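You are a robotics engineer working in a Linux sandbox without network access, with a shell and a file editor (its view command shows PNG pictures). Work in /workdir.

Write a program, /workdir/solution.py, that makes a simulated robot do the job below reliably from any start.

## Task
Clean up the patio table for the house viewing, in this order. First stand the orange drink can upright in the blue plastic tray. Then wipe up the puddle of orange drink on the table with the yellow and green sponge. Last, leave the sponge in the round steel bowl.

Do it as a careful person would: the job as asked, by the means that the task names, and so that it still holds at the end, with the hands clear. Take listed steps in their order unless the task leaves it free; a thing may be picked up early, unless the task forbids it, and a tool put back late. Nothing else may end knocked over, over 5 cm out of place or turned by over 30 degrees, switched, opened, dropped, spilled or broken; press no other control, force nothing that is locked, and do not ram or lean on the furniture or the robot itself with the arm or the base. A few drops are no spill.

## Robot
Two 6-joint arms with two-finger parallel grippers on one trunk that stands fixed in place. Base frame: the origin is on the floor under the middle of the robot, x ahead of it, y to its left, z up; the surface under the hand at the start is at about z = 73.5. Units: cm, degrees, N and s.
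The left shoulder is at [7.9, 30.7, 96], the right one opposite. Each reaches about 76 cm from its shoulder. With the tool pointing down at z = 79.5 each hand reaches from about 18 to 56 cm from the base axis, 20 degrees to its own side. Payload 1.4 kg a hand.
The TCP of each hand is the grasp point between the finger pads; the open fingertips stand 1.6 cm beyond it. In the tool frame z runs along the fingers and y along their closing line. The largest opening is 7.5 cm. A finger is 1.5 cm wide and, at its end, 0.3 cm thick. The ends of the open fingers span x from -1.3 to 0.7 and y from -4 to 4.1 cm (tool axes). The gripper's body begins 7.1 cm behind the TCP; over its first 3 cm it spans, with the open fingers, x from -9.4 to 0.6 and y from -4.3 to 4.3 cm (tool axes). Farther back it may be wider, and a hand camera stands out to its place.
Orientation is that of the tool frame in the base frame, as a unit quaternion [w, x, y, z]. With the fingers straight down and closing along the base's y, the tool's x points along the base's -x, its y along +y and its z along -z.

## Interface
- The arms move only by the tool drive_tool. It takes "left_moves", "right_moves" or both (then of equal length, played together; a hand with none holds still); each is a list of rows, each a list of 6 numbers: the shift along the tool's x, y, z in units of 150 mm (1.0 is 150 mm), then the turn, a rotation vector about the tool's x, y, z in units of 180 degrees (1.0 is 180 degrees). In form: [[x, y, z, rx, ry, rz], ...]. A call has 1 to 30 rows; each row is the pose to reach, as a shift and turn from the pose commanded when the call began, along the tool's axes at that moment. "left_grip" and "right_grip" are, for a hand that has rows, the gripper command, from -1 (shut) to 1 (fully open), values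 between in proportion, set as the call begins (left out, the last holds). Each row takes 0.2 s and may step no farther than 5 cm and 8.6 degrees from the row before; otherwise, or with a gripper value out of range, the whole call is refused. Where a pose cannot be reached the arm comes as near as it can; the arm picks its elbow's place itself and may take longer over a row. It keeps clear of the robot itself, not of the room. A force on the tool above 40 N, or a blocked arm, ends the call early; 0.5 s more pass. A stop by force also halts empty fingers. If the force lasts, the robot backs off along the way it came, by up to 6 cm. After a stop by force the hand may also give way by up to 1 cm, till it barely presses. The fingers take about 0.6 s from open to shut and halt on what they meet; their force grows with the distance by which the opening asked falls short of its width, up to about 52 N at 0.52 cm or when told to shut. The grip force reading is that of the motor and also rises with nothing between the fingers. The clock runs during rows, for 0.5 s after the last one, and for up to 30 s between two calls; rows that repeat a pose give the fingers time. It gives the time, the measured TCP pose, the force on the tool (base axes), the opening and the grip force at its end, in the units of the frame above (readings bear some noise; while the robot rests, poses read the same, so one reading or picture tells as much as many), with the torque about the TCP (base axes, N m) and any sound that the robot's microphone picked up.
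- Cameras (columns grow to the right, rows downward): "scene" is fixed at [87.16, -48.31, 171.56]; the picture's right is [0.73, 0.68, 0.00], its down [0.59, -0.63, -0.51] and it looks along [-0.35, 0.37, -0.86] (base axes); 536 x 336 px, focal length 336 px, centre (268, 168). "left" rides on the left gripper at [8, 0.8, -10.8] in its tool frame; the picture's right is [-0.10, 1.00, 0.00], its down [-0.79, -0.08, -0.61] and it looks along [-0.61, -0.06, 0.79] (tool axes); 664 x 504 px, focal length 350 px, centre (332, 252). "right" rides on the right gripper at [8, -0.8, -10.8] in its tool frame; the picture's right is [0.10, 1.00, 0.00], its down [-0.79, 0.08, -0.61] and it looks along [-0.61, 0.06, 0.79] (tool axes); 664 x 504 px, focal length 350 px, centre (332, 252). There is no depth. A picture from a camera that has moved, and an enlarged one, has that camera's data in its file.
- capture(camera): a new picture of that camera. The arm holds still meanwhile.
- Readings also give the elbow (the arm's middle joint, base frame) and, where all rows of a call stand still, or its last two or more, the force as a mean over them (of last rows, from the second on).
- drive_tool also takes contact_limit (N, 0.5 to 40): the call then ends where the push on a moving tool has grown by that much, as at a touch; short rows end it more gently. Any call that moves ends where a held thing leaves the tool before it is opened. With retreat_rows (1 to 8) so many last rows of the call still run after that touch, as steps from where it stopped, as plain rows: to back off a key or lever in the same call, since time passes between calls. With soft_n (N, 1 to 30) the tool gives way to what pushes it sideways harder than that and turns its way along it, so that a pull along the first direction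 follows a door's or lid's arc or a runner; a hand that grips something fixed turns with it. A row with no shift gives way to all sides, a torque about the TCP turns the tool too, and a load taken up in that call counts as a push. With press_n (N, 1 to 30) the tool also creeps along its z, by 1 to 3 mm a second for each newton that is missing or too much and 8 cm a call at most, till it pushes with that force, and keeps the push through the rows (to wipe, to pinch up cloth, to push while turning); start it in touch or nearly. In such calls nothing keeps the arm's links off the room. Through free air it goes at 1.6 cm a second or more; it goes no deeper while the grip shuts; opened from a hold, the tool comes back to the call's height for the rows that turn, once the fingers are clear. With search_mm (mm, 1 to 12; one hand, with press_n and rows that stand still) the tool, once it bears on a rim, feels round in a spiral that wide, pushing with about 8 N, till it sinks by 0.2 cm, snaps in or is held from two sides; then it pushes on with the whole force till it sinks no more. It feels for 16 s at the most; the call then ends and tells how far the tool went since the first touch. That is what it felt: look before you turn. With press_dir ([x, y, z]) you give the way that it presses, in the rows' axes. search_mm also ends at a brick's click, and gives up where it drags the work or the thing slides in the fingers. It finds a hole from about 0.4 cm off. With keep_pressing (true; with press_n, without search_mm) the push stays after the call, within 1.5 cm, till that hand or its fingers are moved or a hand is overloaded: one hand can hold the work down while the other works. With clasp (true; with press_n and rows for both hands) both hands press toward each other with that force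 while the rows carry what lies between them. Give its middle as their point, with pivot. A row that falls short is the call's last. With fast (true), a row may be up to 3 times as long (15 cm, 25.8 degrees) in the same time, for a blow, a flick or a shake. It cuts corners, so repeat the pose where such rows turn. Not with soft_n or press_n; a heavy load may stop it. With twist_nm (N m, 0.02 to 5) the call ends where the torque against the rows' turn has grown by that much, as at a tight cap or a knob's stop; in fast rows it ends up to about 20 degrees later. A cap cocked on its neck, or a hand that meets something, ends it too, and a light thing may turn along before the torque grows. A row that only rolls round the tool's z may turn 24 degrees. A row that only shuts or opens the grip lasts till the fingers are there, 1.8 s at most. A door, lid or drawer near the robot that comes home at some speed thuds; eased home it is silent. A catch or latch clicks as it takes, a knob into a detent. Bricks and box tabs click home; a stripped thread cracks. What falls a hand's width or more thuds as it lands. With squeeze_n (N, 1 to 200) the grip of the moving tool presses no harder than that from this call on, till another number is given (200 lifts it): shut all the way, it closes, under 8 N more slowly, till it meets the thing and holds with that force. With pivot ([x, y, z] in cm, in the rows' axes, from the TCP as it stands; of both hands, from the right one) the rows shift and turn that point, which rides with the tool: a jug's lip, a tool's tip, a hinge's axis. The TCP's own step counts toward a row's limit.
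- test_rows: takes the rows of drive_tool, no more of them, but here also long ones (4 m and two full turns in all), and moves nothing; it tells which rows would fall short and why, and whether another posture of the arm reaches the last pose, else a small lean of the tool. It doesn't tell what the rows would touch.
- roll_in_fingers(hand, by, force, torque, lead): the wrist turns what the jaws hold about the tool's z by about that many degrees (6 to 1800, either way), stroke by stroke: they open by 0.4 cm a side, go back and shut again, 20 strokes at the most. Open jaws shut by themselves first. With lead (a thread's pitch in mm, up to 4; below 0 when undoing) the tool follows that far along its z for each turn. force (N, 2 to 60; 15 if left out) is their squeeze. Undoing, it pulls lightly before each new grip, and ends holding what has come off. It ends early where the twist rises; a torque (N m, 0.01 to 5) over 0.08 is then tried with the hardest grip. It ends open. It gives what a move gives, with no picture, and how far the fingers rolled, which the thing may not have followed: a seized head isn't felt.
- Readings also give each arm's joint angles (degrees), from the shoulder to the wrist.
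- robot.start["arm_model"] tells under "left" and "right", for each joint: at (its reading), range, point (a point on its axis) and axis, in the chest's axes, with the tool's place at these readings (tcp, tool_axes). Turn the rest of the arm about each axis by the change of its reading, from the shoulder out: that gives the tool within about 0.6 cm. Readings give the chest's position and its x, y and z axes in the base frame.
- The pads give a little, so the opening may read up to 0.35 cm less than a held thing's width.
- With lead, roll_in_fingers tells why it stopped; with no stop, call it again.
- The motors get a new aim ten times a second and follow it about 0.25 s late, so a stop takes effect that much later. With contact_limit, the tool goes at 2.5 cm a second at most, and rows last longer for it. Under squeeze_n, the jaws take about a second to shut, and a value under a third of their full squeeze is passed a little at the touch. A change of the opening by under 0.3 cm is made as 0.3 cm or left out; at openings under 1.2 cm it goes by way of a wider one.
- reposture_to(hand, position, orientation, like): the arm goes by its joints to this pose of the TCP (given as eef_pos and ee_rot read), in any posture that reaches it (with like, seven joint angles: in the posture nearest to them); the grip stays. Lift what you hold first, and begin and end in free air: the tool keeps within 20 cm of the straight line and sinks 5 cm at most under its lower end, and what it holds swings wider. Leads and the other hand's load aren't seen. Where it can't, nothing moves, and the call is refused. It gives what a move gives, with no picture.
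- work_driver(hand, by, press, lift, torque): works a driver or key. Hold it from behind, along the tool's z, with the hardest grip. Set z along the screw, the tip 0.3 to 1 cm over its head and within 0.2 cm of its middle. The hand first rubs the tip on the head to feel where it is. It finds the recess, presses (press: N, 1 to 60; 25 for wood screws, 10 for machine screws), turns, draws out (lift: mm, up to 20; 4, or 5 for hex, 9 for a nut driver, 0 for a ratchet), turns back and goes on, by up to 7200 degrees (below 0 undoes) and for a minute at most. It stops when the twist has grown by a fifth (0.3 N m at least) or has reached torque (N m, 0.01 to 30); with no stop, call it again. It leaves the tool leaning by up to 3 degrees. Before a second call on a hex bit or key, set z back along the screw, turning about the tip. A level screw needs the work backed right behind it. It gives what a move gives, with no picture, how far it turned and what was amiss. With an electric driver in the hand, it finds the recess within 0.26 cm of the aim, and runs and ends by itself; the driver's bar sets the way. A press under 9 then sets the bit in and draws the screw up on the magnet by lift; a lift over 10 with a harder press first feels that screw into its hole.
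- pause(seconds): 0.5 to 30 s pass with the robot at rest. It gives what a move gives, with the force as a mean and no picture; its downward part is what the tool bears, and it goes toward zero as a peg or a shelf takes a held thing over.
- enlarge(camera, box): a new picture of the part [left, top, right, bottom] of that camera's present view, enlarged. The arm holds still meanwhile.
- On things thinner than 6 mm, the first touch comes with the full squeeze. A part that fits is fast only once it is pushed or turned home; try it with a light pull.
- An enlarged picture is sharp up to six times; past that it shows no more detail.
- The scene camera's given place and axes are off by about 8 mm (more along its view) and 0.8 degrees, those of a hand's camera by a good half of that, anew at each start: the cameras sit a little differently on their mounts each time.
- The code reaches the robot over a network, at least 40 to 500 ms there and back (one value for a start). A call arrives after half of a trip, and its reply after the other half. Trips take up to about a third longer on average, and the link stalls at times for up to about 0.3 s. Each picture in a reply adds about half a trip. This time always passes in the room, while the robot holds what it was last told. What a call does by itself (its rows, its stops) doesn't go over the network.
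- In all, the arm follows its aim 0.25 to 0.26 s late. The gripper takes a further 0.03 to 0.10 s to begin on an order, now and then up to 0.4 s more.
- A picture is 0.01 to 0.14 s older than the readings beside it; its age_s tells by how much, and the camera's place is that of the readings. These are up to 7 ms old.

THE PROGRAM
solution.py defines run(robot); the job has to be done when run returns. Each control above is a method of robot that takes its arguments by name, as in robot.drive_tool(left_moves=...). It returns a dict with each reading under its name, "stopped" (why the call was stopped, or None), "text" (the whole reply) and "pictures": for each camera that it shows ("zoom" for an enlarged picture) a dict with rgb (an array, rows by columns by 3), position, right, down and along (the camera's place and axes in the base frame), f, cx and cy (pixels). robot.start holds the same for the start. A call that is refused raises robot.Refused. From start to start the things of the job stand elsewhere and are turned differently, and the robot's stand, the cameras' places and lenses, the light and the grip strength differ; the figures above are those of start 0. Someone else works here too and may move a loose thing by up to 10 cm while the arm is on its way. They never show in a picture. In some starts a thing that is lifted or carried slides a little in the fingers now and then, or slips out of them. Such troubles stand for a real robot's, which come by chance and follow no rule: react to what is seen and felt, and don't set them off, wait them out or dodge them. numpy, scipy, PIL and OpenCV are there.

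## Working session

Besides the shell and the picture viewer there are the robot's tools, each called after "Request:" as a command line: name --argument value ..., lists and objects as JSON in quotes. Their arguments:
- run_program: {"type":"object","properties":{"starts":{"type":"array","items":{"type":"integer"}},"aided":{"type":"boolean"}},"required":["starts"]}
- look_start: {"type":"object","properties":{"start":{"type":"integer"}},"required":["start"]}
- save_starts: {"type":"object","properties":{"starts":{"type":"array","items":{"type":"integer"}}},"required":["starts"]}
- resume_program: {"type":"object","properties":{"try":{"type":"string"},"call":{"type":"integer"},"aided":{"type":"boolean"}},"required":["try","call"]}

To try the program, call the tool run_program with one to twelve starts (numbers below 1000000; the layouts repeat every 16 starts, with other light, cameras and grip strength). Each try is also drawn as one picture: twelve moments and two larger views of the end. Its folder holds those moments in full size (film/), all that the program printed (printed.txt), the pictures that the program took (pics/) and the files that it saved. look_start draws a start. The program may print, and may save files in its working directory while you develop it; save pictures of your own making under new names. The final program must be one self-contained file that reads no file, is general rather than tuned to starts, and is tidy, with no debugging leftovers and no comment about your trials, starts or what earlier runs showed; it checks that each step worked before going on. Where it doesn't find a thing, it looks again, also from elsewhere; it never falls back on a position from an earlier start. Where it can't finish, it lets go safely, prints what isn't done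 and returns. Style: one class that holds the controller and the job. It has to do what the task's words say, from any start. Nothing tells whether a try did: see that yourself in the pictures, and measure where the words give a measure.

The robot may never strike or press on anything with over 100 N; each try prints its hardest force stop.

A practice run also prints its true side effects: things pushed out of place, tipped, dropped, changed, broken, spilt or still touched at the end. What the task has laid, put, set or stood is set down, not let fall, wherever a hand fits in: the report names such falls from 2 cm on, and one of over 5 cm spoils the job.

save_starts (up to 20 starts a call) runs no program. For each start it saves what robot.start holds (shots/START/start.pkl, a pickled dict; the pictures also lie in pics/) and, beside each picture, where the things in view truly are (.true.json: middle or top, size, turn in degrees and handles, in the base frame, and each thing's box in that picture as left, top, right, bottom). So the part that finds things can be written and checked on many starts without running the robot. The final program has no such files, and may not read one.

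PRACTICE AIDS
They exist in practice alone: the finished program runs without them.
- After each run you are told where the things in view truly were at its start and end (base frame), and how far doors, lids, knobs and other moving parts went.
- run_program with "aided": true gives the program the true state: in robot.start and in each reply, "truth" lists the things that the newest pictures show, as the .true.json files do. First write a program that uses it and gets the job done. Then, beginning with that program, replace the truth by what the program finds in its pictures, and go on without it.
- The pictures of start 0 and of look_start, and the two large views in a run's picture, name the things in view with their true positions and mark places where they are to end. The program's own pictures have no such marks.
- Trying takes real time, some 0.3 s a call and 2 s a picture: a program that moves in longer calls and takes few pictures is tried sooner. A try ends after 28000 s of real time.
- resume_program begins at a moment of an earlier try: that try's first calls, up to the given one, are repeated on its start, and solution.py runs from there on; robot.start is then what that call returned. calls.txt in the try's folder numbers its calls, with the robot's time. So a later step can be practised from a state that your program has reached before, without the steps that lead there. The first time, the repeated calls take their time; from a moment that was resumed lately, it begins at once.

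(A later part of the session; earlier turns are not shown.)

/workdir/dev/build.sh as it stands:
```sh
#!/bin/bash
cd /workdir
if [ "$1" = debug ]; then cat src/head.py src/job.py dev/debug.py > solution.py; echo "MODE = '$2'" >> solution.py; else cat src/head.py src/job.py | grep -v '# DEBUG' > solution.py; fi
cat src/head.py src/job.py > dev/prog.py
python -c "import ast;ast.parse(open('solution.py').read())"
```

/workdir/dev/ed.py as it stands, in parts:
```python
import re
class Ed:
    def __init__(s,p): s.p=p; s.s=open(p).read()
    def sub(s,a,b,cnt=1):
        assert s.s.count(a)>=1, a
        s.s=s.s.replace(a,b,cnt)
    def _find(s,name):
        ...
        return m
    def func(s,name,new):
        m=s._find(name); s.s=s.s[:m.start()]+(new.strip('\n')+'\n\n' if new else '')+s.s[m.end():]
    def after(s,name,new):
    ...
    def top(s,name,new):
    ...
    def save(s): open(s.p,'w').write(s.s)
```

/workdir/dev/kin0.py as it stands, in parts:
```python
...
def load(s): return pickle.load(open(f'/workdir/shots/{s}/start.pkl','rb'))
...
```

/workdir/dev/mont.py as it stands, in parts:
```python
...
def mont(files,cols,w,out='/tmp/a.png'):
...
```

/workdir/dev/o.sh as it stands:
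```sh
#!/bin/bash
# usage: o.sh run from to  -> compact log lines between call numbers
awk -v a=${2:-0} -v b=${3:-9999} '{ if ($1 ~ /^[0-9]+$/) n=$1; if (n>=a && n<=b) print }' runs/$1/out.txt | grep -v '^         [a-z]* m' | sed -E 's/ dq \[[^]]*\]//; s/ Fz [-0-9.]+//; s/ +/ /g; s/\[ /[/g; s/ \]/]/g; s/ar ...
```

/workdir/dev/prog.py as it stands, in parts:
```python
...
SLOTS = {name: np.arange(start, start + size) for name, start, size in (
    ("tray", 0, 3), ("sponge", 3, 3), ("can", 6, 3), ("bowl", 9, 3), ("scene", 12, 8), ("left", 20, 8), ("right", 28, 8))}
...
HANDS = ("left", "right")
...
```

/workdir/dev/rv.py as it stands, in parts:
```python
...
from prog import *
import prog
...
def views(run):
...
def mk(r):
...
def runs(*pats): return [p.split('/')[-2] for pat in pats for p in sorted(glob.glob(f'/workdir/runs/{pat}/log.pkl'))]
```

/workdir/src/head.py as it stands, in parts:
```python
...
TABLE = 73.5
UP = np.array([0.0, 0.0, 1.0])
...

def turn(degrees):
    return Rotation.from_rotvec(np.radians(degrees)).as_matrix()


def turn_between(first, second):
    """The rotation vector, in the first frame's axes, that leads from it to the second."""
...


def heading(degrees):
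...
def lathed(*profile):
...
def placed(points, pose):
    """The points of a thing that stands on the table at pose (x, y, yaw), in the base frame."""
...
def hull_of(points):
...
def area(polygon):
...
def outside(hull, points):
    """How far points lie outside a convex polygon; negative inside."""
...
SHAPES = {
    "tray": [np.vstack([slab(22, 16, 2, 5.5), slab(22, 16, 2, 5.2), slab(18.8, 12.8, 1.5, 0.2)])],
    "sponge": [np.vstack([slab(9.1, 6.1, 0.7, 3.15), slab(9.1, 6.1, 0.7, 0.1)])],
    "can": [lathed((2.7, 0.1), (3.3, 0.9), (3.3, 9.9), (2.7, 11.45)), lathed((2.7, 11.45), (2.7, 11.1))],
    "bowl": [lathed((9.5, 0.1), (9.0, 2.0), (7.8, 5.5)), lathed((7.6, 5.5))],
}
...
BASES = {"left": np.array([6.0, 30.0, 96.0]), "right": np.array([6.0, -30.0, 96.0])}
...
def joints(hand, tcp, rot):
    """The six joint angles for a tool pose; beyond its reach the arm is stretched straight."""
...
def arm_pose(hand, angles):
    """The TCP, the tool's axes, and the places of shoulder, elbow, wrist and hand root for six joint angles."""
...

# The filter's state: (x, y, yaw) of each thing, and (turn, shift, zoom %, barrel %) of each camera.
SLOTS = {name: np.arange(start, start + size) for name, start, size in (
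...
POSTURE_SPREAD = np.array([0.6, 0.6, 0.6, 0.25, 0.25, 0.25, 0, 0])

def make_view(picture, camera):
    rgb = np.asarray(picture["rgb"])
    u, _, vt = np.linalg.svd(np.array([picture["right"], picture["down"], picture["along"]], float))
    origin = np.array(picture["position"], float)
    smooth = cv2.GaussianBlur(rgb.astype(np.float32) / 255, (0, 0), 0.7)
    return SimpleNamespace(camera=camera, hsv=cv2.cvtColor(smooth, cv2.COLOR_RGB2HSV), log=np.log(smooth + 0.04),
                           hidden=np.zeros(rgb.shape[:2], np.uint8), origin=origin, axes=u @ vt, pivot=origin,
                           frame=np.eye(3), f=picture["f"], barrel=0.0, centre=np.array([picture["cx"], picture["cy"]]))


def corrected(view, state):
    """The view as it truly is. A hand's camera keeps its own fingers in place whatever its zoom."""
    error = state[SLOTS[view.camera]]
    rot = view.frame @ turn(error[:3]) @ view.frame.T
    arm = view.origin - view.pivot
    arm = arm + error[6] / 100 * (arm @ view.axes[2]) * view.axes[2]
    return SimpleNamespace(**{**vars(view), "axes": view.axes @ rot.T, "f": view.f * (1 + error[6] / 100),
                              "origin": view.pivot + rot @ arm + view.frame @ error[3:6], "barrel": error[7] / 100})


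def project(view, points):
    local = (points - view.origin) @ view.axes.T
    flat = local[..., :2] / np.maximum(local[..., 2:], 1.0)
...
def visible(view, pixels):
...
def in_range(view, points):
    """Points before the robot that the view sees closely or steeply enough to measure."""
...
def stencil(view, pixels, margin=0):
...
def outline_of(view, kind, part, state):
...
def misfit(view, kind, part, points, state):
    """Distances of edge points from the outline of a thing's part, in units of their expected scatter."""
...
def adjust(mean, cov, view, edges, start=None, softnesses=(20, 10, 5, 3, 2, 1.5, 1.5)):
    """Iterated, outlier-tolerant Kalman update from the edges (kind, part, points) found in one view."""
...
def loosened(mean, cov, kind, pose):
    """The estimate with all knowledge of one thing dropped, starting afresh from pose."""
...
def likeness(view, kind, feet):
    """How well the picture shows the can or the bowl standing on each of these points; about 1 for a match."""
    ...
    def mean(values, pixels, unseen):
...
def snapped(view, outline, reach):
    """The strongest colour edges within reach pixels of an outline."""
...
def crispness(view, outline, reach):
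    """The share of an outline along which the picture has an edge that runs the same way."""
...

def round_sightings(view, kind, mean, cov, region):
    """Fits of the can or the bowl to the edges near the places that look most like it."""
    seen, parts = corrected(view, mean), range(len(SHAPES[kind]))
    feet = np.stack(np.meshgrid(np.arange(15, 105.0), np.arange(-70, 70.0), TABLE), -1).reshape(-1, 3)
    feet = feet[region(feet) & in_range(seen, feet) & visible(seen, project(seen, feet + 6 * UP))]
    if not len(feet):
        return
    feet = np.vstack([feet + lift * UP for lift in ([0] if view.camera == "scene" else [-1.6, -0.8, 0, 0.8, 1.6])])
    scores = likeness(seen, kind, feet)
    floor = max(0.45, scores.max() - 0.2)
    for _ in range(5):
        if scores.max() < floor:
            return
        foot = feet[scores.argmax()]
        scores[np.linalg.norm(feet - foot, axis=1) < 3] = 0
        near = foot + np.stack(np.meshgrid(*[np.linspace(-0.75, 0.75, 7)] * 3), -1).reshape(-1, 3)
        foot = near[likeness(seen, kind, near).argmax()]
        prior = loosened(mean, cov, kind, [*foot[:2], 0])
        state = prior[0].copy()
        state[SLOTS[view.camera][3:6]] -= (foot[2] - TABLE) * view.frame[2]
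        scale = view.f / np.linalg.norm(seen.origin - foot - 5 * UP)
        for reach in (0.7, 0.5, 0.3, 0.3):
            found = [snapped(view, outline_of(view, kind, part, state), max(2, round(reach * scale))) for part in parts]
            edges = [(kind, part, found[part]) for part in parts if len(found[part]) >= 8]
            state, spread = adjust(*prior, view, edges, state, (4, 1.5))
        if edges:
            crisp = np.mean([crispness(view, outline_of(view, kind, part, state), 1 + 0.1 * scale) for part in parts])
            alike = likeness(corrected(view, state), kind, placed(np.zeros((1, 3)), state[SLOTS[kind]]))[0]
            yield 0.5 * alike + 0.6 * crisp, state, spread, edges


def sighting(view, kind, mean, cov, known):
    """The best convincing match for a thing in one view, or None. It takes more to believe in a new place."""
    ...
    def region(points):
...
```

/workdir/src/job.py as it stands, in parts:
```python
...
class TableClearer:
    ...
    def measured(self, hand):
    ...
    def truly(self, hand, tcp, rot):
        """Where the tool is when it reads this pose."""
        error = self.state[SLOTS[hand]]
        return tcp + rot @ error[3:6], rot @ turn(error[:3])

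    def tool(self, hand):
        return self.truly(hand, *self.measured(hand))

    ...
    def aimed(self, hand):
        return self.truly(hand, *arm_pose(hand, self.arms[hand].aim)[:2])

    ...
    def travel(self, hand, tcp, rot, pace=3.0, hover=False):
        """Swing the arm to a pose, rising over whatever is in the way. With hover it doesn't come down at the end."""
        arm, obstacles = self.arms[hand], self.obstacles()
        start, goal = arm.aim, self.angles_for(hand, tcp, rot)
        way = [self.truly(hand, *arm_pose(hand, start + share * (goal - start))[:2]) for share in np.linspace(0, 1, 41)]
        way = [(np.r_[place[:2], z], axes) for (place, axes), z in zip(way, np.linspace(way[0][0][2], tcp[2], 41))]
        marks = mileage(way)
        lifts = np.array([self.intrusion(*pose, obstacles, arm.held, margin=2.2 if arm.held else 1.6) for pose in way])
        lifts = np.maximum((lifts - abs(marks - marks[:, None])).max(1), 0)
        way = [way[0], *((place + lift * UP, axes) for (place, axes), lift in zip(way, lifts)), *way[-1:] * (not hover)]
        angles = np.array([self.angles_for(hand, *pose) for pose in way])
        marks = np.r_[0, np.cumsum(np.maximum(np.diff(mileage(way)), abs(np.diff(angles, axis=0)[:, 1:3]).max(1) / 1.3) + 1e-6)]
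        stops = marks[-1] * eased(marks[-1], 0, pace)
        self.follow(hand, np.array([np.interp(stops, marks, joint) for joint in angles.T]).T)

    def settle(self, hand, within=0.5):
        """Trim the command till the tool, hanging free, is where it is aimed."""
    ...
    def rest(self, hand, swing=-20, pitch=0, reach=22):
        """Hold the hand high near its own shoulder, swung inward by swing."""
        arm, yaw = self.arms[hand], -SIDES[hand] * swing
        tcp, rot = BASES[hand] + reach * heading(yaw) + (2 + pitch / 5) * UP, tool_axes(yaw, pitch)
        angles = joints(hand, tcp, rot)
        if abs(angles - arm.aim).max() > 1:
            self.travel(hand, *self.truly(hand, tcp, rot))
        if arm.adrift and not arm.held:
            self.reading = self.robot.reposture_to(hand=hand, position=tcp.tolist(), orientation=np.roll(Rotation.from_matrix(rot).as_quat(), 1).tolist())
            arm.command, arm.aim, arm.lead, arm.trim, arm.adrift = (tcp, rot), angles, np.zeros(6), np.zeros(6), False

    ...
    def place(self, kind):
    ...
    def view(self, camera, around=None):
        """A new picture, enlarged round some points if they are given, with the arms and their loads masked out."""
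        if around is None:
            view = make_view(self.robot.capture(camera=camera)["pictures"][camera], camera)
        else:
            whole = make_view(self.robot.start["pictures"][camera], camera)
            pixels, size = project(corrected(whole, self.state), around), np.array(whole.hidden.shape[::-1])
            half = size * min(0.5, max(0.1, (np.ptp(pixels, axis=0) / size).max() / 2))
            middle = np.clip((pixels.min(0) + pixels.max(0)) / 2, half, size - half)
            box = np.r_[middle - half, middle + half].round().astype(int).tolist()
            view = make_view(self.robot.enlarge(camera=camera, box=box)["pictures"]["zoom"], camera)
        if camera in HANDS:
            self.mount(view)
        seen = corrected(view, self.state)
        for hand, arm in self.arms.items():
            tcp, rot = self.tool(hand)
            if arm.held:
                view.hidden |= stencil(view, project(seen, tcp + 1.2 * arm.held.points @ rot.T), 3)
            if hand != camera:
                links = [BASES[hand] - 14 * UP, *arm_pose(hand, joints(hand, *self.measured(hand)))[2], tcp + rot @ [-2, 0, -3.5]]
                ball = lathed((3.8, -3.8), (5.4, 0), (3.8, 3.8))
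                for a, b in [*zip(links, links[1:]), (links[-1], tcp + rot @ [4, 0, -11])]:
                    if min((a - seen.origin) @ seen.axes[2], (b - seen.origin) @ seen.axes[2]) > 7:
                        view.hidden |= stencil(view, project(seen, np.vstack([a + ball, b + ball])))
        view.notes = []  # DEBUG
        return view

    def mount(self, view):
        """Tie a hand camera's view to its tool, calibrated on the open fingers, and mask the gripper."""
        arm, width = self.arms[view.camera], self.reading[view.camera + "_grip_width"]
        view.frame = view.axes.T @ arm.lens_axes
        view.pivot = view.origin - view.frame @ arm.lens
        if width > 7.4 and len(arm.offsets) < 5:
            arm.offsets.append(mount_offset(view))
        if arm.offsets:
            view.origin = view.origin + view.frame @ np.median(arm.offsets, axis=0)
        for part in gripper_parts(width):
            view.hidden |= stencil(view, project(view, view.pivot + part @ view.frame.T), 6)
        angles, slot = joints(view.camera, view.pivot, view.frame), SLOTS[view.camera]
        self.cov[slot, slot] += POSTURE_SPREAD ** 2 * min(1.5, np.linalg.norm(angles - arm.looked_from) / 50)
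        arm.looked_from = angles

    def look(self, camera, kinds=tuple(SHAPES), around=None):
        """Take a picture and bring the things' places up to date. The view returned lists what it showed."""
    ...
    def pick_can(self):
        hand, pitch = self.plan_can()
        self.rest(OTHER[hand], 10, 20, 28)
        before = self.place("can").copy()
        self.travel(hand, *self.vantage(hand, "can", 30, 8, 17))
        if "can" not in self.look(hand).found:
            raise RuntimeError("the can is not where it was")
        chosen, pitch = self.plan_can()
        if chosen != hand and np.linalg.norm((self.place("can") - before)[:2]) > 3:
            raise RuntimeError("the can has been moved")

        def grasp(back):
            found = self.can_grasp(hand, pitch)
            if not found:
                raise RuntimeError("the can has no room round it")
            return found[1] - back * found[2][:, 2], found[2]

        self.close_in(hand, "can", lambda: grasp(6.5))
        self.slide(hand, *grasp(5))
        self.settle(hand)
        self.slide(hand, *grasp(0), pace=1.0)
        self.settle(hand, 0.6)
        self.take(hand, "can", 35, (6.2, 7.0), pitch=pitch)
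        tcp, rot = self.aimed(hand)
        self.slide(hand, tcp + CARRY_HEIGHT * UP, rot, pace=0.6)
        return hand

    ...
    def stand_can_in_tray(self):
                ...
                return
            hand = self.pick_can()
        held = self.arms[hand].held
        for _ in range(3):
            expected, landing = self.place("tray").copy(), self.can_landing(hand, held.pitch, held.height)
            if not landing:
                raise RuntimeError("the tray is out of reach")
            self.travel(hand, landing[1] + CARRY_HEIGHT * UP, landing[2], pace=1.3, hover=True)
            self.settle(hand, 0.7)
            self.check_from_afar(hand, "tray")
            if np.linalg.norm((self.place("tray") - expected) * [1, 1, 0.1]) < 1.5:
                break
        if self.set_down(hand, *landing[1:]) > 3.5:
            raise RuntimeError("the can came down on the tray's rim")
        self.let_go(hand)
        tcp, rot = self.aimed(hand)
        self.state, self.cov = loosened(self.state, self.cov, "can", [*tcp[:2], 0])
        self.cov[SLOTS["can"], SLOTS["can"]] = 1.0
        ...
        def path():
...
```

```bash
cd /workdir/dev && cat > gfit.py <<'EOF'
from rv import *
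from scipy.optimize import least_squares
D=pickle.load(open('/tmp/edges.pkl','rb'))
def torque(hand,q):
    tcp,rot,P=arm_pose(hand,q);out=heading(q[0]);side=heading(q[0]+90)
    hand_c=tcp+rot@[-2,0,-10];ms=[(1.0,(P[0]+P[1])/2),(1.0,(P[1]+P[2])/2),(0.4,P[2]),(0.4,P[3]),(0.8,hand_c)]
    t=lambda p,ax,ms:sum(m*np.cross((c-p)/100,[0,0,-9.8])@ax for m,c in ms)
    ax5=np.cross(side,P[3]-P[2]);ax5/=np.linalg.norm(ax5)
    return np.array([0,t(P[0],side,ms),t(P[1],side,ms[1:]),t(P[2],side,ms[3:]),-t(P[3],ax5,ms[4:]),0])
def err_state(hand,v,x,model):
    s=np.zeros(36);sl=SLOTS[hand];s[sl]=x[:8]
    if model!='A':
        q=v.q+x[8:14]
        if model in'CD': q=q+v.tq*np.r_[0,x[14:17],x[16],0]
        if model=='D': q=q+np.tanh(v.tq/.05)*np.r_[0,0,0,x[17],x[17],0]
        t,R,_=arm_pose(hand,q);t0,R0,_=arm_pose(hand,v.q)
        s[sl[:3]]+=turn_between(R0,R);s[sl[3:6]]+=R0.T@(t-t0)
    return s
SP={'A':np.array([2.2,2.8,4,.5,.5,.5,2.5,4])}
SP['B']=np.r_[.5,.5,.5,.3,.3,.3,2.5,4,1,1,1,2.5,2.5,4];SP['C']=np.r_[SP['B'],.15,.3,2];SP['D']=np.r_[SP['C'],1]
def res(x,hand,V,model,raw=False):
    r=[]
    for v in V:
        s=err_state(hand,v,x,model)
        for k,part,pts in v.edges:
            s[SLOTS[k]]=v.truth[k][:3];e=misfit(v,k,part,pts,s)
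            r.append(e if raw else np.sign(e)*np.sqrt(np.log1p((e/2)**2))*2*math.sqrt(min(.25,10/len(e))))
    return np.concatenate(r) if raw else np.concatenate(r+[x/SP[model]])
if __name__=='__main__':
  for run,L in D.items():
    for hand in HANDS:
        V=[]
        for r in L:
            if r['meta']['camera']==hand:
                v=SimpleNamespace(**r['meta'],edges=r['edges'],truth=r['truth']);v.q=joints(hand,v.pivot,v.frame);v.tq=torque(hand,v.q)
                if all(abs(v.q-u.q).max()>3 for u in V): V.append(v)
        if len(V)<4: continue
        o=f'{run[4:]:8s}{hand[0]} n{len(V)}'
        for model in 'ABC':
            f=least_squares(res,np.zeros(len(SP[model])),args=(hand,V,model),diff_step=None,x_scale=SP[model],max_nfev=25)
            o+=f' {model} {2*f.cost:4.0f}'
            if model=='A': xa=f.x
        print(o,'A',xa,'C',f.x[8:14],f.x[14:].round(2).tolist())
EOF
time OMP_NUM_THREADS=1 python gfit.py
```

```text
start1  l n4 A  413 B  402 C  364 A [ 2.2 -4.2  1.9  0.6 -0.1 -1.8  4.  -1.1] C [ 1.4 -2.3  1.6 -6.  -2.9  2.5] [0.01, 0.34, 3.43]
start1  r n4 A  298 B  276 C  250 A [ 1.4  1.5 -7.4 -0.2  0.2  0.4 -1.4  1.2] C [ 0.6 -0.5 -0.2 -0.1 -0.9 -6.7] [-0.03, 0.33, 0.9]
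start15 l n6 A  474 B  386 C  340 A [ 0.4 -2.9  3.3  0.3  0.2 -1.4  3.1 -1.6] C [ 0.8 -1.3  2.3 -3.4 -1.1  3.6] [0.08, 0.08, -1.1]
start3  r n7 A  998 B  789 C  755 A [ 1.4  1.5 -3.   0.3 -0.3  0.1 -1.4 -2.9] C [ 0.9  1.7 -2.2 -1.4 -1.8 -2.3] [-0.04, 0.56, -0.62]
start14 r n5 A  799 B  759 C  592 A [ 1.9  3.2  0.2  0.4  0.7  0.6  4.2 12.3] C [ 1.6  2.1 -0.2 -1.3 -4.3 -0.1] [-0.34, 0.34, 4.47]
start15 l n7 A  466 B  300 C  221 A [ 0.4 -3.2  2.5 -0.6 -0.3  0.  -1.1  1.3] C [-0.1 -3.3  0.2 -1.9 -1.4  2.3] [0.17, 0.28, -0.38]
start7  l n5 A  240 B  232 C  228 A [-0.6  0.2 -2.4  0.4 -0.3 -0.6  1.8 -0.6] C [-0.1  0.6 -0.4  0.2  0.3 -2.5] [-0.03, -0.05, 0.61]
start0  r n4 A  286 B  253 C  239 A [-1.6 -0.7  3.   1.  -0.3 -1.   1.  -5.8] C [-0.2 -0.9  0.3  0.3  1.   2.6] [0.08, 0.02, -0.46]
start10 r n4 A  676 B  484 C  447 A [-1.3  4.7  3.6  2.9 -1.5 -1.3  5.7 -2.4] C [-0.1  0.2 -2.1  5.9 -0.   2.5] [0.03, -0.01, 2.62]
start11 l n6 A  555 B  482 C  417 A [-0.3 -1.4 -2.5  0.5 -0.3 -1.   0.7 -3.3] C [-0.2 -2.8  1.5 -1.8  0.2 -2.6] [0.11, 0.15, 0.83]
start12 l n5 A  422 B  356 C  310 A [ 1.3  0.7  1.1  1.   0.3 -1.2  3.4 -1.7] C [ 0.5 -1.4  1.4  2.5 -1.   1.4] [0.12, -0.33, -0.89]
start13 r n5 A  812 B  742 C  654 A [-0.3  2.2 -1.6  1.9 -1.9 -0.7  7.4  8.1] C [-1.3 -0.3  1.2 -2.9  0.1 -2.7] [-0.1, 0.55, 4.47]
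start14 r n4 A  170 B  123 C  119 A [ 2.5  3.4 -3.5  1.6 -1.3  0.  -0.5 -3.8] C [ 0.1  0.2 -0.1  4.3 -2.9 -3.5] [0.06, -0.14, 0.08]
start2  l n7 A  662 B  627 C  626 A [-2.1 -0.2  2.7  0.4  0.2 -1.   1.4 -1.4] C [-0.8 -0.2 -0.6  0.5  2.1  2. ] [0.01, 0.06, 0.3]
start4  l n4 A  673 B  274 C  234 A [ 4.3  3.1 -4.4  2.4  1.1 -0.6  4.1  0.5] C [ 0.9 -0.7 -0.7  5.4 -3.3 -3.2] [0.16, -0.18, 0.48]
start5  l n4 A  438 B  270 C  257 A [-0.4  1.8  2.5  1.   0.1 -0.7  2.3  1.5] C [-1.2  0.2 -1.9  2.4  1.1  1.7] [0.05, 0.17, 0.37]
start6  l n5 A  635 B  615 C  519 A [ 2.7 -3.7  8.3  1.4  0.3 -2.8  6.  -4.2] C [ 1.2 -3.8  0.1 -1.4 -3.1  8.8] [0.16, 0.22, -0.74]
start8  l n4 A  430 B  328 C  284 A [-1.2  1.4  2.9  1.3  0.8 -0.9  2.6 -3.3] C [-0.7 -0.8  1.8  3.1  1.9  2.6] [0.16, -0.43, -1.14]
start9  l n4 A  336 B  270 C  254 A [-1.4  0.9 -0.1  1.1  0.2 -1.1  1.8 -3. ] C [-0.6 -1.   0.7  2.9  1.5 -0.4] [0.08, -0.26, -0.01]
real	0m29.457s
user	0m29.373s
sys	0m0.060s
```

```bash
cd /workdir
python - <<'EOF'
import sys;sys.path.insert(0,'dev')
from ed import Ed
e=Ed('src/head.py')
a=e.s.index("# The filter's state");b=e.s.index("def make_view")
e.s=e.s[:a]+'''# The filter's state: (x, y, yaw) of each thing, then for each camera its turn, shift, zoom (%) and barrel (%), and the
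# errors of the six joints that carry it.
SLOTS = {name: np.arange(start, start + size) for name, start, size in (
    ("tray", 0, 3), ("sponge", 3, 3), ("can", 6, 3), ("bowl", 9, 3), ("scene", 12, 8), ("left", 20, 14), ("right", 34, 14))}
FIRST_SPREAD = np.array([15, 15, 40] * 4 + [0.6] * 3 + [0.7] * 3 + [1.5, 4]
                        + [0.5, 0.5, 0.5, 0.1, 0.1, 0.25, 2, 4, 0.8, 1.3, 1.5, 3, 2.3, 3.5] * 2)
JOINT_DRIFT = np.array([0.25, 0.5, 0.6, 0.9, 0.6, 0.6])  # by how much the joints' errors change with the posture


'''+e.s[b:]
e.top('corrected','''
def corrected(view, state):
    """The view as it truly is. A hand's camera keeps its own fingers in place whatever its turn and zoom."""
    error, pivot, frame = state[SLOTS[view.camera]], view.pivot, view.frame
    if view.camera in BASES:
        pivot, frame, _ = arm_pose(view.camera, view.angles + error[8:])
    rot = frame @ turn(error[:3]) @ view.frame.T
    arm = view.origin - view.pivot
    arm = arm + error[6] / 100 * (arm @ view.axes[2]) * view.axes[2]
    return SimpleNamespace(**{**vars(view), "axes": view.axes @ rot.T, "f": view.f * (1 + error[6] / 100),
                              "origin": pivot + rot @ arm + frame @ error[3:6], "barrel": error[7] / 100})
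''')
e.top('turn','''
def turn(degrees):
    return cv2.Rodrigues(np.radians(degrees).astype(float))[0]
''')
e.top('round_sightings','''
def round_sightings(view, kind, mean, cov, region):
    """Fits of the can or the bowl to the edges near its last place and near the places that look most like it."""
    seen, parts = corrected(view, mean), range(len(SHAPES[kind]))
    feet = np.stack(np.meshgrid(np.arange(15, 105.0), np.arange(-70, 70.0), TABLE), -1).reshape(-1, 3)
    feet = feet[region(feet) & in_range(seen, feet) & visible(seen, project(seen, feet + 6 * UP))]
    if not len(feet):
        return
    feet = np.vstack([feet + lift * UP for lift in ([0] if view.camera == "scene" else [-1.6, -0.8, 0, 0.8, 1.6])])
    scores, last = likeness(seen, kind, feet), placed(np.zeros(3), mean[SLOTS[kind]])
    seeds = [(last, 2.0)] * int(np.linalg.norm(feet - last, axis=1).min() < 2)
    floor = max(0.45, scores.max() - 0.2)
    while len(seeds) < 5 and scores.max() > floor:
        seeds.append((feet[scores.argmax()], 0.75))
        scores[np.linalg.norm(feet - seeds[-1][0], axis=1) < 3] = 0
    cube = np.stack(np.meshgrid(*[np.linspace(-1, 1, 9)] * 3), -1).reshape(-1, 3)
    for foot, size in seeds:
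        for near in (size * cube, size / 4 * cube):
            foot = foot + near[(likeness(seen, kind, foot + near) - 0.02 * np.linalg.norm(near, axis=1)).argmax()]
        prior = loosened(mean, cov, kind, [*foot[:2], 0])
        state = prior[0].copy()
        state[SLOTS[view.camera][3:6]] -= (foot[2] - TABLE) * view.frame[2]
        scale = view.f / np.linalg.norm(seen.origin - foot - 5 * UP)
        for reach in (0.7, 0.5, 0.3, 0.3):
            found = [snapped(view, outline_of(view, kind, part, state), max(2, round(reach * scale))) for part in parts]
            edges = [(kind, part, found[part]) for part in parts if len(found[part]) >= 8]
            state, spread = adjust(*prior, view, edges, state, (4, 1.5))
        if edges:
            crisp = np.mean([crispness(view, outline_of(view, kind, part, state), 1 + 0.1 * scale) for part in parts])
            alike = likeness(corrected(view, state), kind, placed(np.zeros((1, 3)), state[SLOTS[kind]]))[0]
            yield 0.5 * alike + 0.6 * crisp, state, spread, edges
''')
e.save()
e=Ed('src/job.py')
e.func('truly','''
    def posed(self, hand, angles):
        """Where the tool truly is at these joint readings."""
        return arm_pose(hand, angles + self.state[SLOTS[hand]][8:])[:2]
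''')
e.sub("return self.truly(hand, *self.measured(hand))","return self.posed(hand, joints(hand, *self.measured(hand)))")
e.sub('''        error = self.state[SLOTS[hand]]
        rot = rot @ turn(-error[:3])
        return joints(hand, tcp - rot @ error[3:6], rot)''','''        return joints(hand, tcp, rot) - self.state[SLOTS[hand]][8:]''')
e.sub("return self.truly(hand, *arm_pose(hand, self.arms[hand].aim)[:2])","return self.posed(hand, self.arms[hand].aim)")
e.sub("self.truly(hand, *arm_pose(hand, start + share * (goal - start))[:2])","self.posed(hand, start + share * (goal - start))")
e.sub("self.travel(hand, *self.truly(hand, tcp, rot))","self.travel(hand, *self.posed(hand, angles))")
e.sub('''        angles, slot = joints(view.camera, view.pivot, view.frame), SLOTS[view.camera]
        self.cov[slot, slot] += POSTURE_SPREAD ** 2 * min(1.5, np.linalg.norm(angles - arm.looked_from) / 50)
        arm.looked_from = angles
''','''        self.drift(view)

    def drift(self, view):
        arm, slot = self.arms[view.camera], SLOTS[view.camera][8:]
        view.angles = joints(view.camera, view.pivot, view.frame)
        self.cov[slot, slot] += JOINT_DRIFT ** 2 * min(1.5, np.linalg.norm(view.angles - arm.looked_from) / 50)
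        arm.looked_from = view.angles
''')
e.sub("(6.2, 7.0)","(5.7, 7.0)")
e.sub("            self.settle(hand, 0.7)\n","")
e.save()
EOF
dev/build.sh debug; cat > dev/rep.py <<'EOF'
# replay logged views through the present filter: rep.py [-v] patterns
from rv import *
from multiprocessing import Pool
from kin0 import load
Z={'can':79.3,'tray':76.2,'bowl':76.2,'sponge':75.1}
START=load(0)
class R(TableClearer):
    def view(s,camera,around=None):
        v=mk(s.rec)
        if camera in HANDS: s.drift(v)
        return v
def one(run,cb=None):
    j=R(SimpleNamespace(start=START));rows=[];prev=None
    for r in views(run):
        j.rec=r;T=r['truth'];cam=r['meta']['camera']
        for k in SHAPES:
            sl=SLOTS[k]
            if k not in r['before'][2]: j.known.discard(k)
            elif prev is not None and np.linalg.norm((r['before'][0]-prev)[sl][:2])>1:
                j.state,j.cov=loosened(j.state,j.cov,k,r['before'][0][sl]);j.cov[sl,sl]=[2,2,100];j.known.add(k)
        prev=r['after'][0];held=[k for k in SHAPES if k not in r['after'][1] and r['n']>12]
        was=set(j.known);before=j.state.copy(),j.cov.copy();t=time.process_time()
        v=j.look(cam,[k for k in SHAPES if k not in held]);dt=time.process_time()-t
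        for k in SHAPES:
            if k not in T or k in held: continue
            normal=T[k][4]<5 and -.4<T[k][3]-Z[k]<.5;s=j.state.copy();s[SLOTS[k]]=T[k][:3]
            o=outline_of(v,k,0,s);P=placed(4*UP,T[k]);cv=corrected(v,s);d=np.linalg.norm(cv.origin-P)
            shown=(stencil(v,o)>v.hidden).sum()/(area(o)+1)*((P-cv.origin)@cv.axes[2]>3)*in_range(cv,P)
            notes=[n for n in v.notes if n.startswith(k)];best=max(notes,key=lambda n:float(n.split('sc')[1].split()[0]),default='')
            rows.append(dict(run=run,n=r['n'],cam=cam,k=k,found=k in v.found,shown=shown,d=d,err=(j.place(k)-T[k][:3])[:2],normal=normal,note=best,known=k in was,dt=dt))
        if cb: cb(j,r,v,before)
    return rows
if __name__=='__main__':
    cv2.setNumThreads(1);pats=[a for a in sys.argv[1:] if a[0]!='-']
    with Pool(2) as p: rows=sum(p.map(one,runs(*pats),1),[])
    pickle.dump(rows,open('/tmp/rows.pkl','wb'))
    for k in SHAPES:
        for name,f in (('scene',lambda r:r['cam']=='scene'),('far',lambda r:r['cam']!='scene' and r['d']>24),('near',lambda r:r['cam']!='scene' and r['d']<=24)):
            a=[r for r in rows if r['k']==k and f(r) and r['normal'] and r['shown']>.6];g=[r for r in a if r['found']]
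            if g:
                e=np.array([r['err'] for r in g]);st=[float(r['note'].split('st')[1].split()[0]) for r in g];sc=[float(r['note'].split('sc')[1].split()[0]) for r in g]
                print(f'{k:6s} {name:5s} {len(g)}/{len(a)} err mean',e.mean(0).round(2).tolist(),'p50,90,100',np.percentile(np.hypot(*e.T),[50,90,100]),'strain',np.percentile(st,[50,90,100]),'score',np.percentile(sc,[5,50]).round(2).tolist())
    print('time',np.percentile([r['dt'] for r in rows],[50,100]))
    bad=[r for r in rows if (r['found'] and (np.hypot(*r['err'])>2.5 or not r['normal']) and r['n']>6) or (not r['found'] and r['normal'] and r['shown']>.6 and r['d']<36)]
    for r in bad[:(60 if '-v' in sys.argv else 14)]: print('FALSE' if r['found'] else 'miss',r['run'],r['n'],r['cam'],r['k'],f"d{r['d']:.0f} sh{r['shown']:.1f}",r['err'],r['note'])
    print(len(bad),'bad')
EOF
export OMP_NUM_THREADS=1 OPENBLAS_NUM_THREADS=1; cd dev && time python rep.py '01[345]_*'
```

```text
tray   scene 52/53 err mean [0.26, 0.37] p50,90,100 [0.96 1.91 3.87] strain [0.1  0.39 1.5 ] score [1.1, 1.25]
tray   far   84/86 err mean [0.16, 0.2] p50,90,100 [0.89 1.54 2.64] strain [0.4 1.6 3.6] score [1.13, 1.25]
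sponge scene 42/47 err mean [0.23, 0.57] p50,90,100 [0.9  2.74 4.75] strain [0.1 0.6 0.7] score [0.96, 1.11]
sponge far   78/80 err mean [-0.1, 0.45] p50,90,100 [0.87 1.78 2.74] strain [0.25 1.93 5.1 ] score [1.11, 1.23]
sponge near  9/9 err mean [-0.26, 0.14] p50,90,100 [0.71 1.52 1.66] strain [0.4  0.94 1.1 ] score [1.05, 1.24]
can    scene 35/36 err mean [0.49, 0.25] p50,90,100 [0.73 2.54 3.43] strain [0.1  0.76 1.3 ] score [0.93, 1.05]
can    far   107/108 err mean [0.39, 0.3] p50,90,100 [0.74 1.98 4.49] strain [0.8  3.34 7.4 ] score [1.02, 1.22]
can    near  26/26 err mean [0.73, 0.06] p50,90,100 [ 0.68  1.98 10.63] strain [1.5  4.25 6.8 ] score [0.99, 1.17]
bowl   scene 49/52 err mean [0.39, 0.31] p50,90,100 [0.79 2.45 3.93] strain [0.1  0.84 2.4 ] score [0.99, 1.19]
bowl   far   64/67 err mean [0.43, 0.31] p50,90,100 [0.79 1.7  2.31] strain [0.55 2.17 9.4 ] score [1.06, 1.26]
time [0.49 1.33]
FALSE 013_start15 42 left bowl d31 sh0.6 [3.11 1.1 ] bowl m0.82 a0.97 st2.9 sh0.89 mv0 sc1.17 [45.4  2.6 -3.3]
FALSE 014_start14 7 left tray d78 sh0.8 [0.99 2.44] tray m0.86 a0.98 st0.1 sh0.90 mv0 sc1.25 [ 82.8 -16.9  98.6]
FALSE 014_start7 7 left sponge d61 sh0.9 [-2.38 -1.36] sponge m0.88 a0.98 st0.7 sh0.85 mv0 sc1.27 [ 71.   24.7 137. ]
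FALSE 015_start0 12 right can d28 sh1.0 [2.94 3.4 ] can m0.97 a0.87 st2.3 sh1.02 mv1 sc1.14 [65.1 12.2 10.8]
FALSE 015_start0 14 right can d18 sh0.6 [3.73 3.7 ] can m0.59 a0.85 st0.4 sh0.68 mv0 sc0.92 [67.7 13.  -0.4]
miss 015_start11 17 left tray d32 sh0.9 [0.53 0.1 ] 
FALSE 015_start12 38 left can d21 sh1.0 [ 9.69 -4.38] can m0.85 a0.97 st3.1 sh1.02 mv1 sc1.06 [61.1 11.5  5.6]
FALSE 015_start14 7 left tray d78 sh0.8 [1.15 2.27] tray m0.86 a0.98 st0.2 sh0.92 mv0 sc1.25 [ 82.7 -16.9  98.1]
miss 015_start4 47 left tray d35 sh0.8 [-0.5  0.1] tray m0.20 a0.93 st0.3 sh0.63 mv0 sc0.56 [ 74.    6.2 197.8]
9 bad
real	1m4.232s
user	2m3.401s
sys	0m0.829s
```

```bash
cd /workdir && dev/o.sh 015_start0 9 19 | grep -v WET | sed -E 's/(bowl|sponge|tray):\[[^]]*\](e\[[^]]*\])? ?//g' | cut -c1-150; cat > dev/sh.py <<'EOF'
# sh.py run:n ... -> replayed overlays (green found / magenta predicted / cyan truth)
from rep import *
from mont import mont
ims=[]
for a in sys.argv[1:]:
    run,ns=a.split(':');ns=[int(n) for n in ns.split(',')]
    class Stop(Exception): pass
    def cb(j,r,v,before):
        if r['n'] in ns:
            im=v.rgb.copy()
            for k in j.known:
                for part in range(len(SHAPES[k])): cv2.polylines(im,[np.clip(outline_of(v,k,part,j.state),-9999,9999).astype(np.int32)],True,(0,255,0) if k in v.found else (255,0,255),1)
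            for k in ('can',):
                if k in r['truth']:
                    s=before[0].copy();s[SLOTS[k]]=r['truth'][k][:3];cv2.polylines(im,[np.clip(outline_of(v,k,0,s),-9999,9999).astype(np.int32)],True,(0,255,255),1)
            ims.append(im);print(run,r['n'],j.state[SLOTS[v.camera]][6:],*[n for n in v.notes if n.startswith('can')],sep='\n   ')
        if r['n']>=max(ns): raise Stop
    try: one(run,cb)
    except Stop: pass
mont(ims,3,420)
EOF
cat dev/mont.py; cd dev; python sh.py 015_start0:12,14 015_start12:38
```

```text
 9 LOOK right 0.9s can:[62.6 9. 0.8]e[0.4 0.2] cam [-1.4 -1. 3.2 -0.2 0.1 0.5 -0.5 -2.5]
 PLAN plan_can ('right', 65) 0.1s
 10 t16 l pick_can/rest/travel at [33.1 25.1 102.2] err [-0.2 0.1 -0.1] g 7.5 0.1
 11 t22 r pick_can/travel at [54.3 3.3 90.6] err [-0.1 -0. 0.1] g 7.5 0.1
 12 LOOK right 0.6s can:[62.9 9.5 -0.5]e[0.7 0.7] cam [-0.9 -1.3 3.1 0.6 0. -0.5 0.6 -4.2]
 PLAN plan_can ('right', 80) 0.1s
 13 t28 r pick_can/close_in/travel at [57.5 5.8 83.7] err [-0.2 -0. -0.2] g 7.5 0.1
 14 LOOK right 0.6s can:[62.7 9.5 2.]e[0.5 0.7] cam [-1. -1.2 2. 0.6 0. -0.3 0.3 -3.9]
 15 t30 r pick_can/slide at [58.8 6.8 83.9] err [0.1 0.1 0.3] g 7.5 0.1
 16 t32 r pick_can/slide at [62.7 9.5 83.1] err [0. 0. 0.3] g 7.5 0.0
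 17 t34 r pick_can/take/set_fingers at [62.7 9.5 83.1] err [0. 0.1 0.3] g 6.42 30.2
 18 t35 r pick_can/take at [62.7 9.5 83.1] err [0. 0.1 0.3] g 6.42 30.4
 19 t37 r pick_can/slide at [62.7 9.5 85.] err [-0. 0. -0.3] g 6.42 30.5 held [-0.7 -0.7 -4.2] 0.0
import sys
from PIL import Image, ImageDraw
def mont(files,cols,w,out='/tmp/a.png'):
    ims=[Image.open(f).convert('RGB') if isinstance(f,str) else Image.fromarray(f) for f in files]
    h=max(int(w*i.height/i.width) for i in ims)
    W=Image.new('RGB',(w*cols,h*((len(ims)+cols-1)//cols)))
    for k,im in enumerate(ims):
        im=im.resize((w,int(w*im.height/im.width)),Image.LANCZOS)
        if isinstance(files[k],str): ImageDraw.Draw(im).text((3,3),files[k].split('/')[-1],fill=(255,0,255))
        W.paste(im,((k%cols)*w,(k//cols)*h))
    W.save(out)
if __name__=='__main__': mont(sys.argv[3:],int(sys.argv[1]),int(sys.argv[2]))
015_start0
   12
   [ 0.39 -1.55 -0.03 -0.14  0.74 -3.93  1.51  3.38]
   can m0.91 a0.81 st2.6 sh1.02 mv1 sc1.06 [66.  12.5 -2.3]
   can m0.97 a0.87 st2.3 sh1.02 mv1 sc1.14 [65.1 12.2 10.8]
015_start0
   14
   [ 0.34 -0.65  0.09 -1.08  4.01 -6.73  2.08  3.03]
   can m0.73 a0.85 st6.0 sh0.81 mv1 sc0.86 [62.7  9.7 -3.2]
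   can m0.76 a0.86 st4.5 sh0.79 mv1 sc0.91 [62.5  9.6 17.8]
   can m0.59 a0.85 st0.4 sh0.68 mv0 sc0.92 [67.7 13.  -0.4]
   can m0.51 a0.76 st2.0 sh0.56 mv1 sc0.64 [65.   5.4 19.6]
   can m0.76 a0.85 st5.4 sh0.79 mv1 sc0.90 [62.5  9.7  7.3]
015_start12
   38
   [ 1.31 -1.21  0.45 -1.74  3.45  1.06 -1.83  1.67]
   can m0.72 a0.69 st2.2 sh1.01 mv0 sc0.98 [50.4 15.8 -4.1]
   can m0.80 a0.80 st3.4 sh1.01 mv1 sc0.93 [ 55.2  13.2 -15.2]
   can m0.59 a0.74 st3.3 sh1.01 mv1 sc0.70 [52.7 14.  57.2]
   can m0.85 a0.97 st3.1 sh1.02 mv1 sc1.06 [61.1 11.5  5.6]
   can m0.77 a0.84 st3.9 sh1.01 mv1 sc0.91 [57.1 12.6 11.9]
```

View /tmp/a.png

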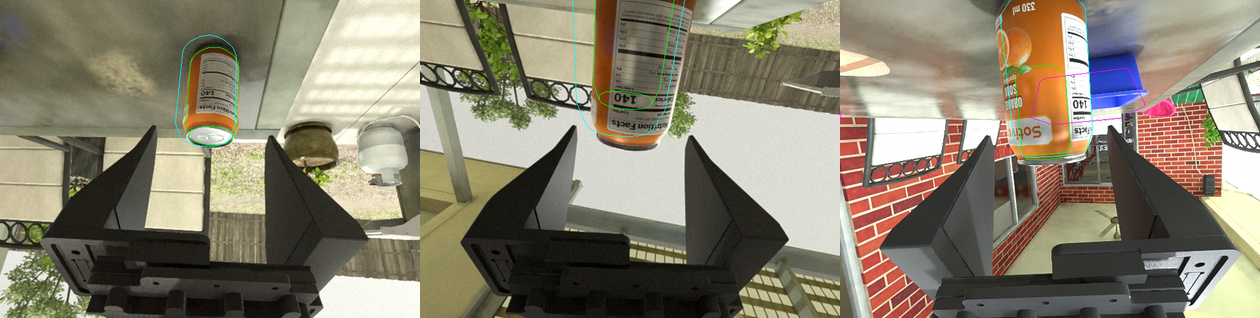

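```bash
cd /workdir/dev && cat > /tmp/t.py <<'EOF'
import sys;sys.path.insert(0,'/workdir/dev')
from rep import *
def cb(j,r,v,before):
    if v.camera=='right' and r['n']<15:
        c=corrected(v,before[0]);d=corrected(v,j.state)
        print(r['n'],v.angles,'fk-pivot',arm_pose('right',v.angles)[0]-v.pivot,'cam shift before',c.origin-v.origin,'after',d.origin-v.origin,before[0][SLOTS['right']],j.state[SLOTS['right']],v.found)
one('015_start0',cb)
EOF
python /tmp/t.py
```

```text
9 [21.87 -2.87 97.3  64.4   0.18 -0.16] fk-pivot [0. 0. 0.] cam shift before [-0. -0.  0.] after [ 0.25  0.91 -0.92] [0. 0. 0. 0. 0. 0. 0. 0. 0. 0. 0. 0. 0. 0.] [-0.12 -0.15  0.07  0.01 -0.    0.1   0.23 -1.5  -0.14  0.38  1.13 -2.73  1.36  3.13] {'sponge', 'can', 'bowl', 'tray'}
12 [35.08 54.8  43.9  48.27 -1.58 -2.58] fk-pivot [ 0. -0.  0.] cam shift before [ 0.01  0.84 -1.06] after [ 0.31  1.24 -0.57] [-0.12 -0.15  0.07  0.01 -0.    0.1   0.23 -1.5  -0.14  0.38  1.13 -2.73  1.36  3.13] [-0.12 -0.19  0.07  0.02 -0.    0.1   0.39 -1.55 -0.03 -0.14  0.74 -3.93  1.51  3.38] {'can'}
14 [ 35.37  54.08  96.89 -49.78  -1.39  -2.98] fk-pivot [0. 0. 0.] cam shift before [0.1  1.09 0.33] after [-0.97  0.45  0.35] [-0.12 -0.19  0.07  0.02 -0.    0.1   0.39 -1.55 -0.03 -0.14  0.74 -3.93  1.51  3.38] [-0.11  0.45  0.07 -0.06 -0.   -0.18  0.34 -0.65  0.09 -1.08  4.01 -6.73  2.08  3.03] {'can'}
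```

```bash
cd /workdir/dev && grep -A1 -E '^ (12) LOOK' ../runs/015_start0/out.txt | cut -c1-250; cat > /tmp/t.py <<'EOF'
import sys;sys.path.insert(0,'/workdir/dev')
from rep import *
from mont import mont
def cb(j,r,v,before):
    if r['n']==12:
        print(v.origin,v.pivot,v.f,r['truth']['can'],r['before'][0][6:9],r['after'][0][6:9],r['after'][0][28:])
        im=v.rgb.copy();s=before[0].copy();s[SLOTS['can']]=r['truth']['can'][:3];s[20:]=0
        cv2.polylines(im,[outline_of(v,'can',0,s).astype(np.int32)],True,(0,255,255),1)
        mont([im[0:280,200:460],cv2.imread('/workdir/runs/015_start0/v012_right.jpg')[0:280,200:460,::-1].copy()],2,390)
one('015_start0',cb)
EOF
python /tmp/t.py
```

```text
 12 LOOK right 0.6s can:[62.9  9.5 -0.5]e[0.7 0.7] cam [-0.9 -1.3  3.1  0.6  0.  -0.5  0.6 -4.2]
         can m0.96 a0.97 st2.7 sh1.02 mv0 sc1.32 [64.  10.4  5.9]
[44.2  -5.28 95.74] [53.93  2.86 90.91] 350.1 [62.2  8.8 50.  79.3  0. ] [62.64  9.    0.82] [62.93  9.51 -0.46] [-0.89 -1.26  3.12  0.57  0.01 -0.52  0.56 -4.23]
```

View /tmp/a.png

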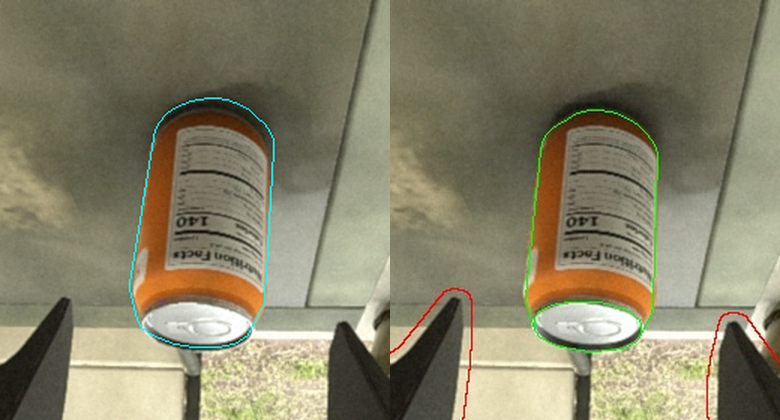

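```bash
cd /workdir/dev && cat > /tmp/t.py <<'EOF'
import sys;sys.path.insert(0,'/workdir/dev')
from rv import *
from mont import mont
from scipy.optimize import least_squares
D=pickle.load(open('/tmp/edges.pkl','rb'))
out=[]
for run,L in D.items():
    for r in L:
        v=SimpleNamespace(**r['meta']);E=[e for e in r['edges'] if e[0]=='can'];T=r['truth'].get('can')
        if v.camera=='scene' or len(E)<2 or T[3]>79.4: continue
        d=np.linalg.norm(v.origin-placed(6*UP,T))
        if d>36 or len(E[0][2])<55: continue
        def res(x):
            w=SimpleNamespace(**{**vars(v),'origin':v.origin+x[:3],'axes':v.axes@turn(x[3:6]).T})
            S=[lathed((3.3,x[6]),(3.3,x[7]),(x[8],11.45)),lathed((x[8],11.45),(x[8],x[9]))]
            return np.concatenate([outside(hull_of(project(w,placed(S[p],T))),pts) for _,p,pts in E]+[x[:3]/1.5,x[3:6]/3])
        f=least_squares(res,[0,0,0,0,0,0,1.2,9.9,2.7,11.1],loss='cauchy',diff_step=None,jac=lambda x:np.array([(res(x+.01*e)-res(x))/.01 for e in np.eye(10)]).T)
        el=math.degrees(math.asin((v.origin[2]-79.3)/d));out.append([d,el,*f.x[6:],2*f.cost])
out=np.array(out);np.set_printoptions(precision=2);print(len(out),np.percentile(out,[25,50,75],axis=0))
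ims=[]
for run,n in (('015_start12',38),('015_start11',15),('015_start2',16),('015_start6',12)):
    for r in views(run):
        if r['n']==n: ims.append(mk(r).rgb[0:300,200:460])
mont(ims,4,300)
EOF
python /tmp/t.py
```

```text
43 [[ 18.3   26.73   0.71   9.7    2.6   11.1   53.22]
 [ 24.12  37.05   1.02   9.84   2.69  11.29  73.27]
 [ 24.73  39.94   1.37   9.9    2.73  11.45 119.57]]
```

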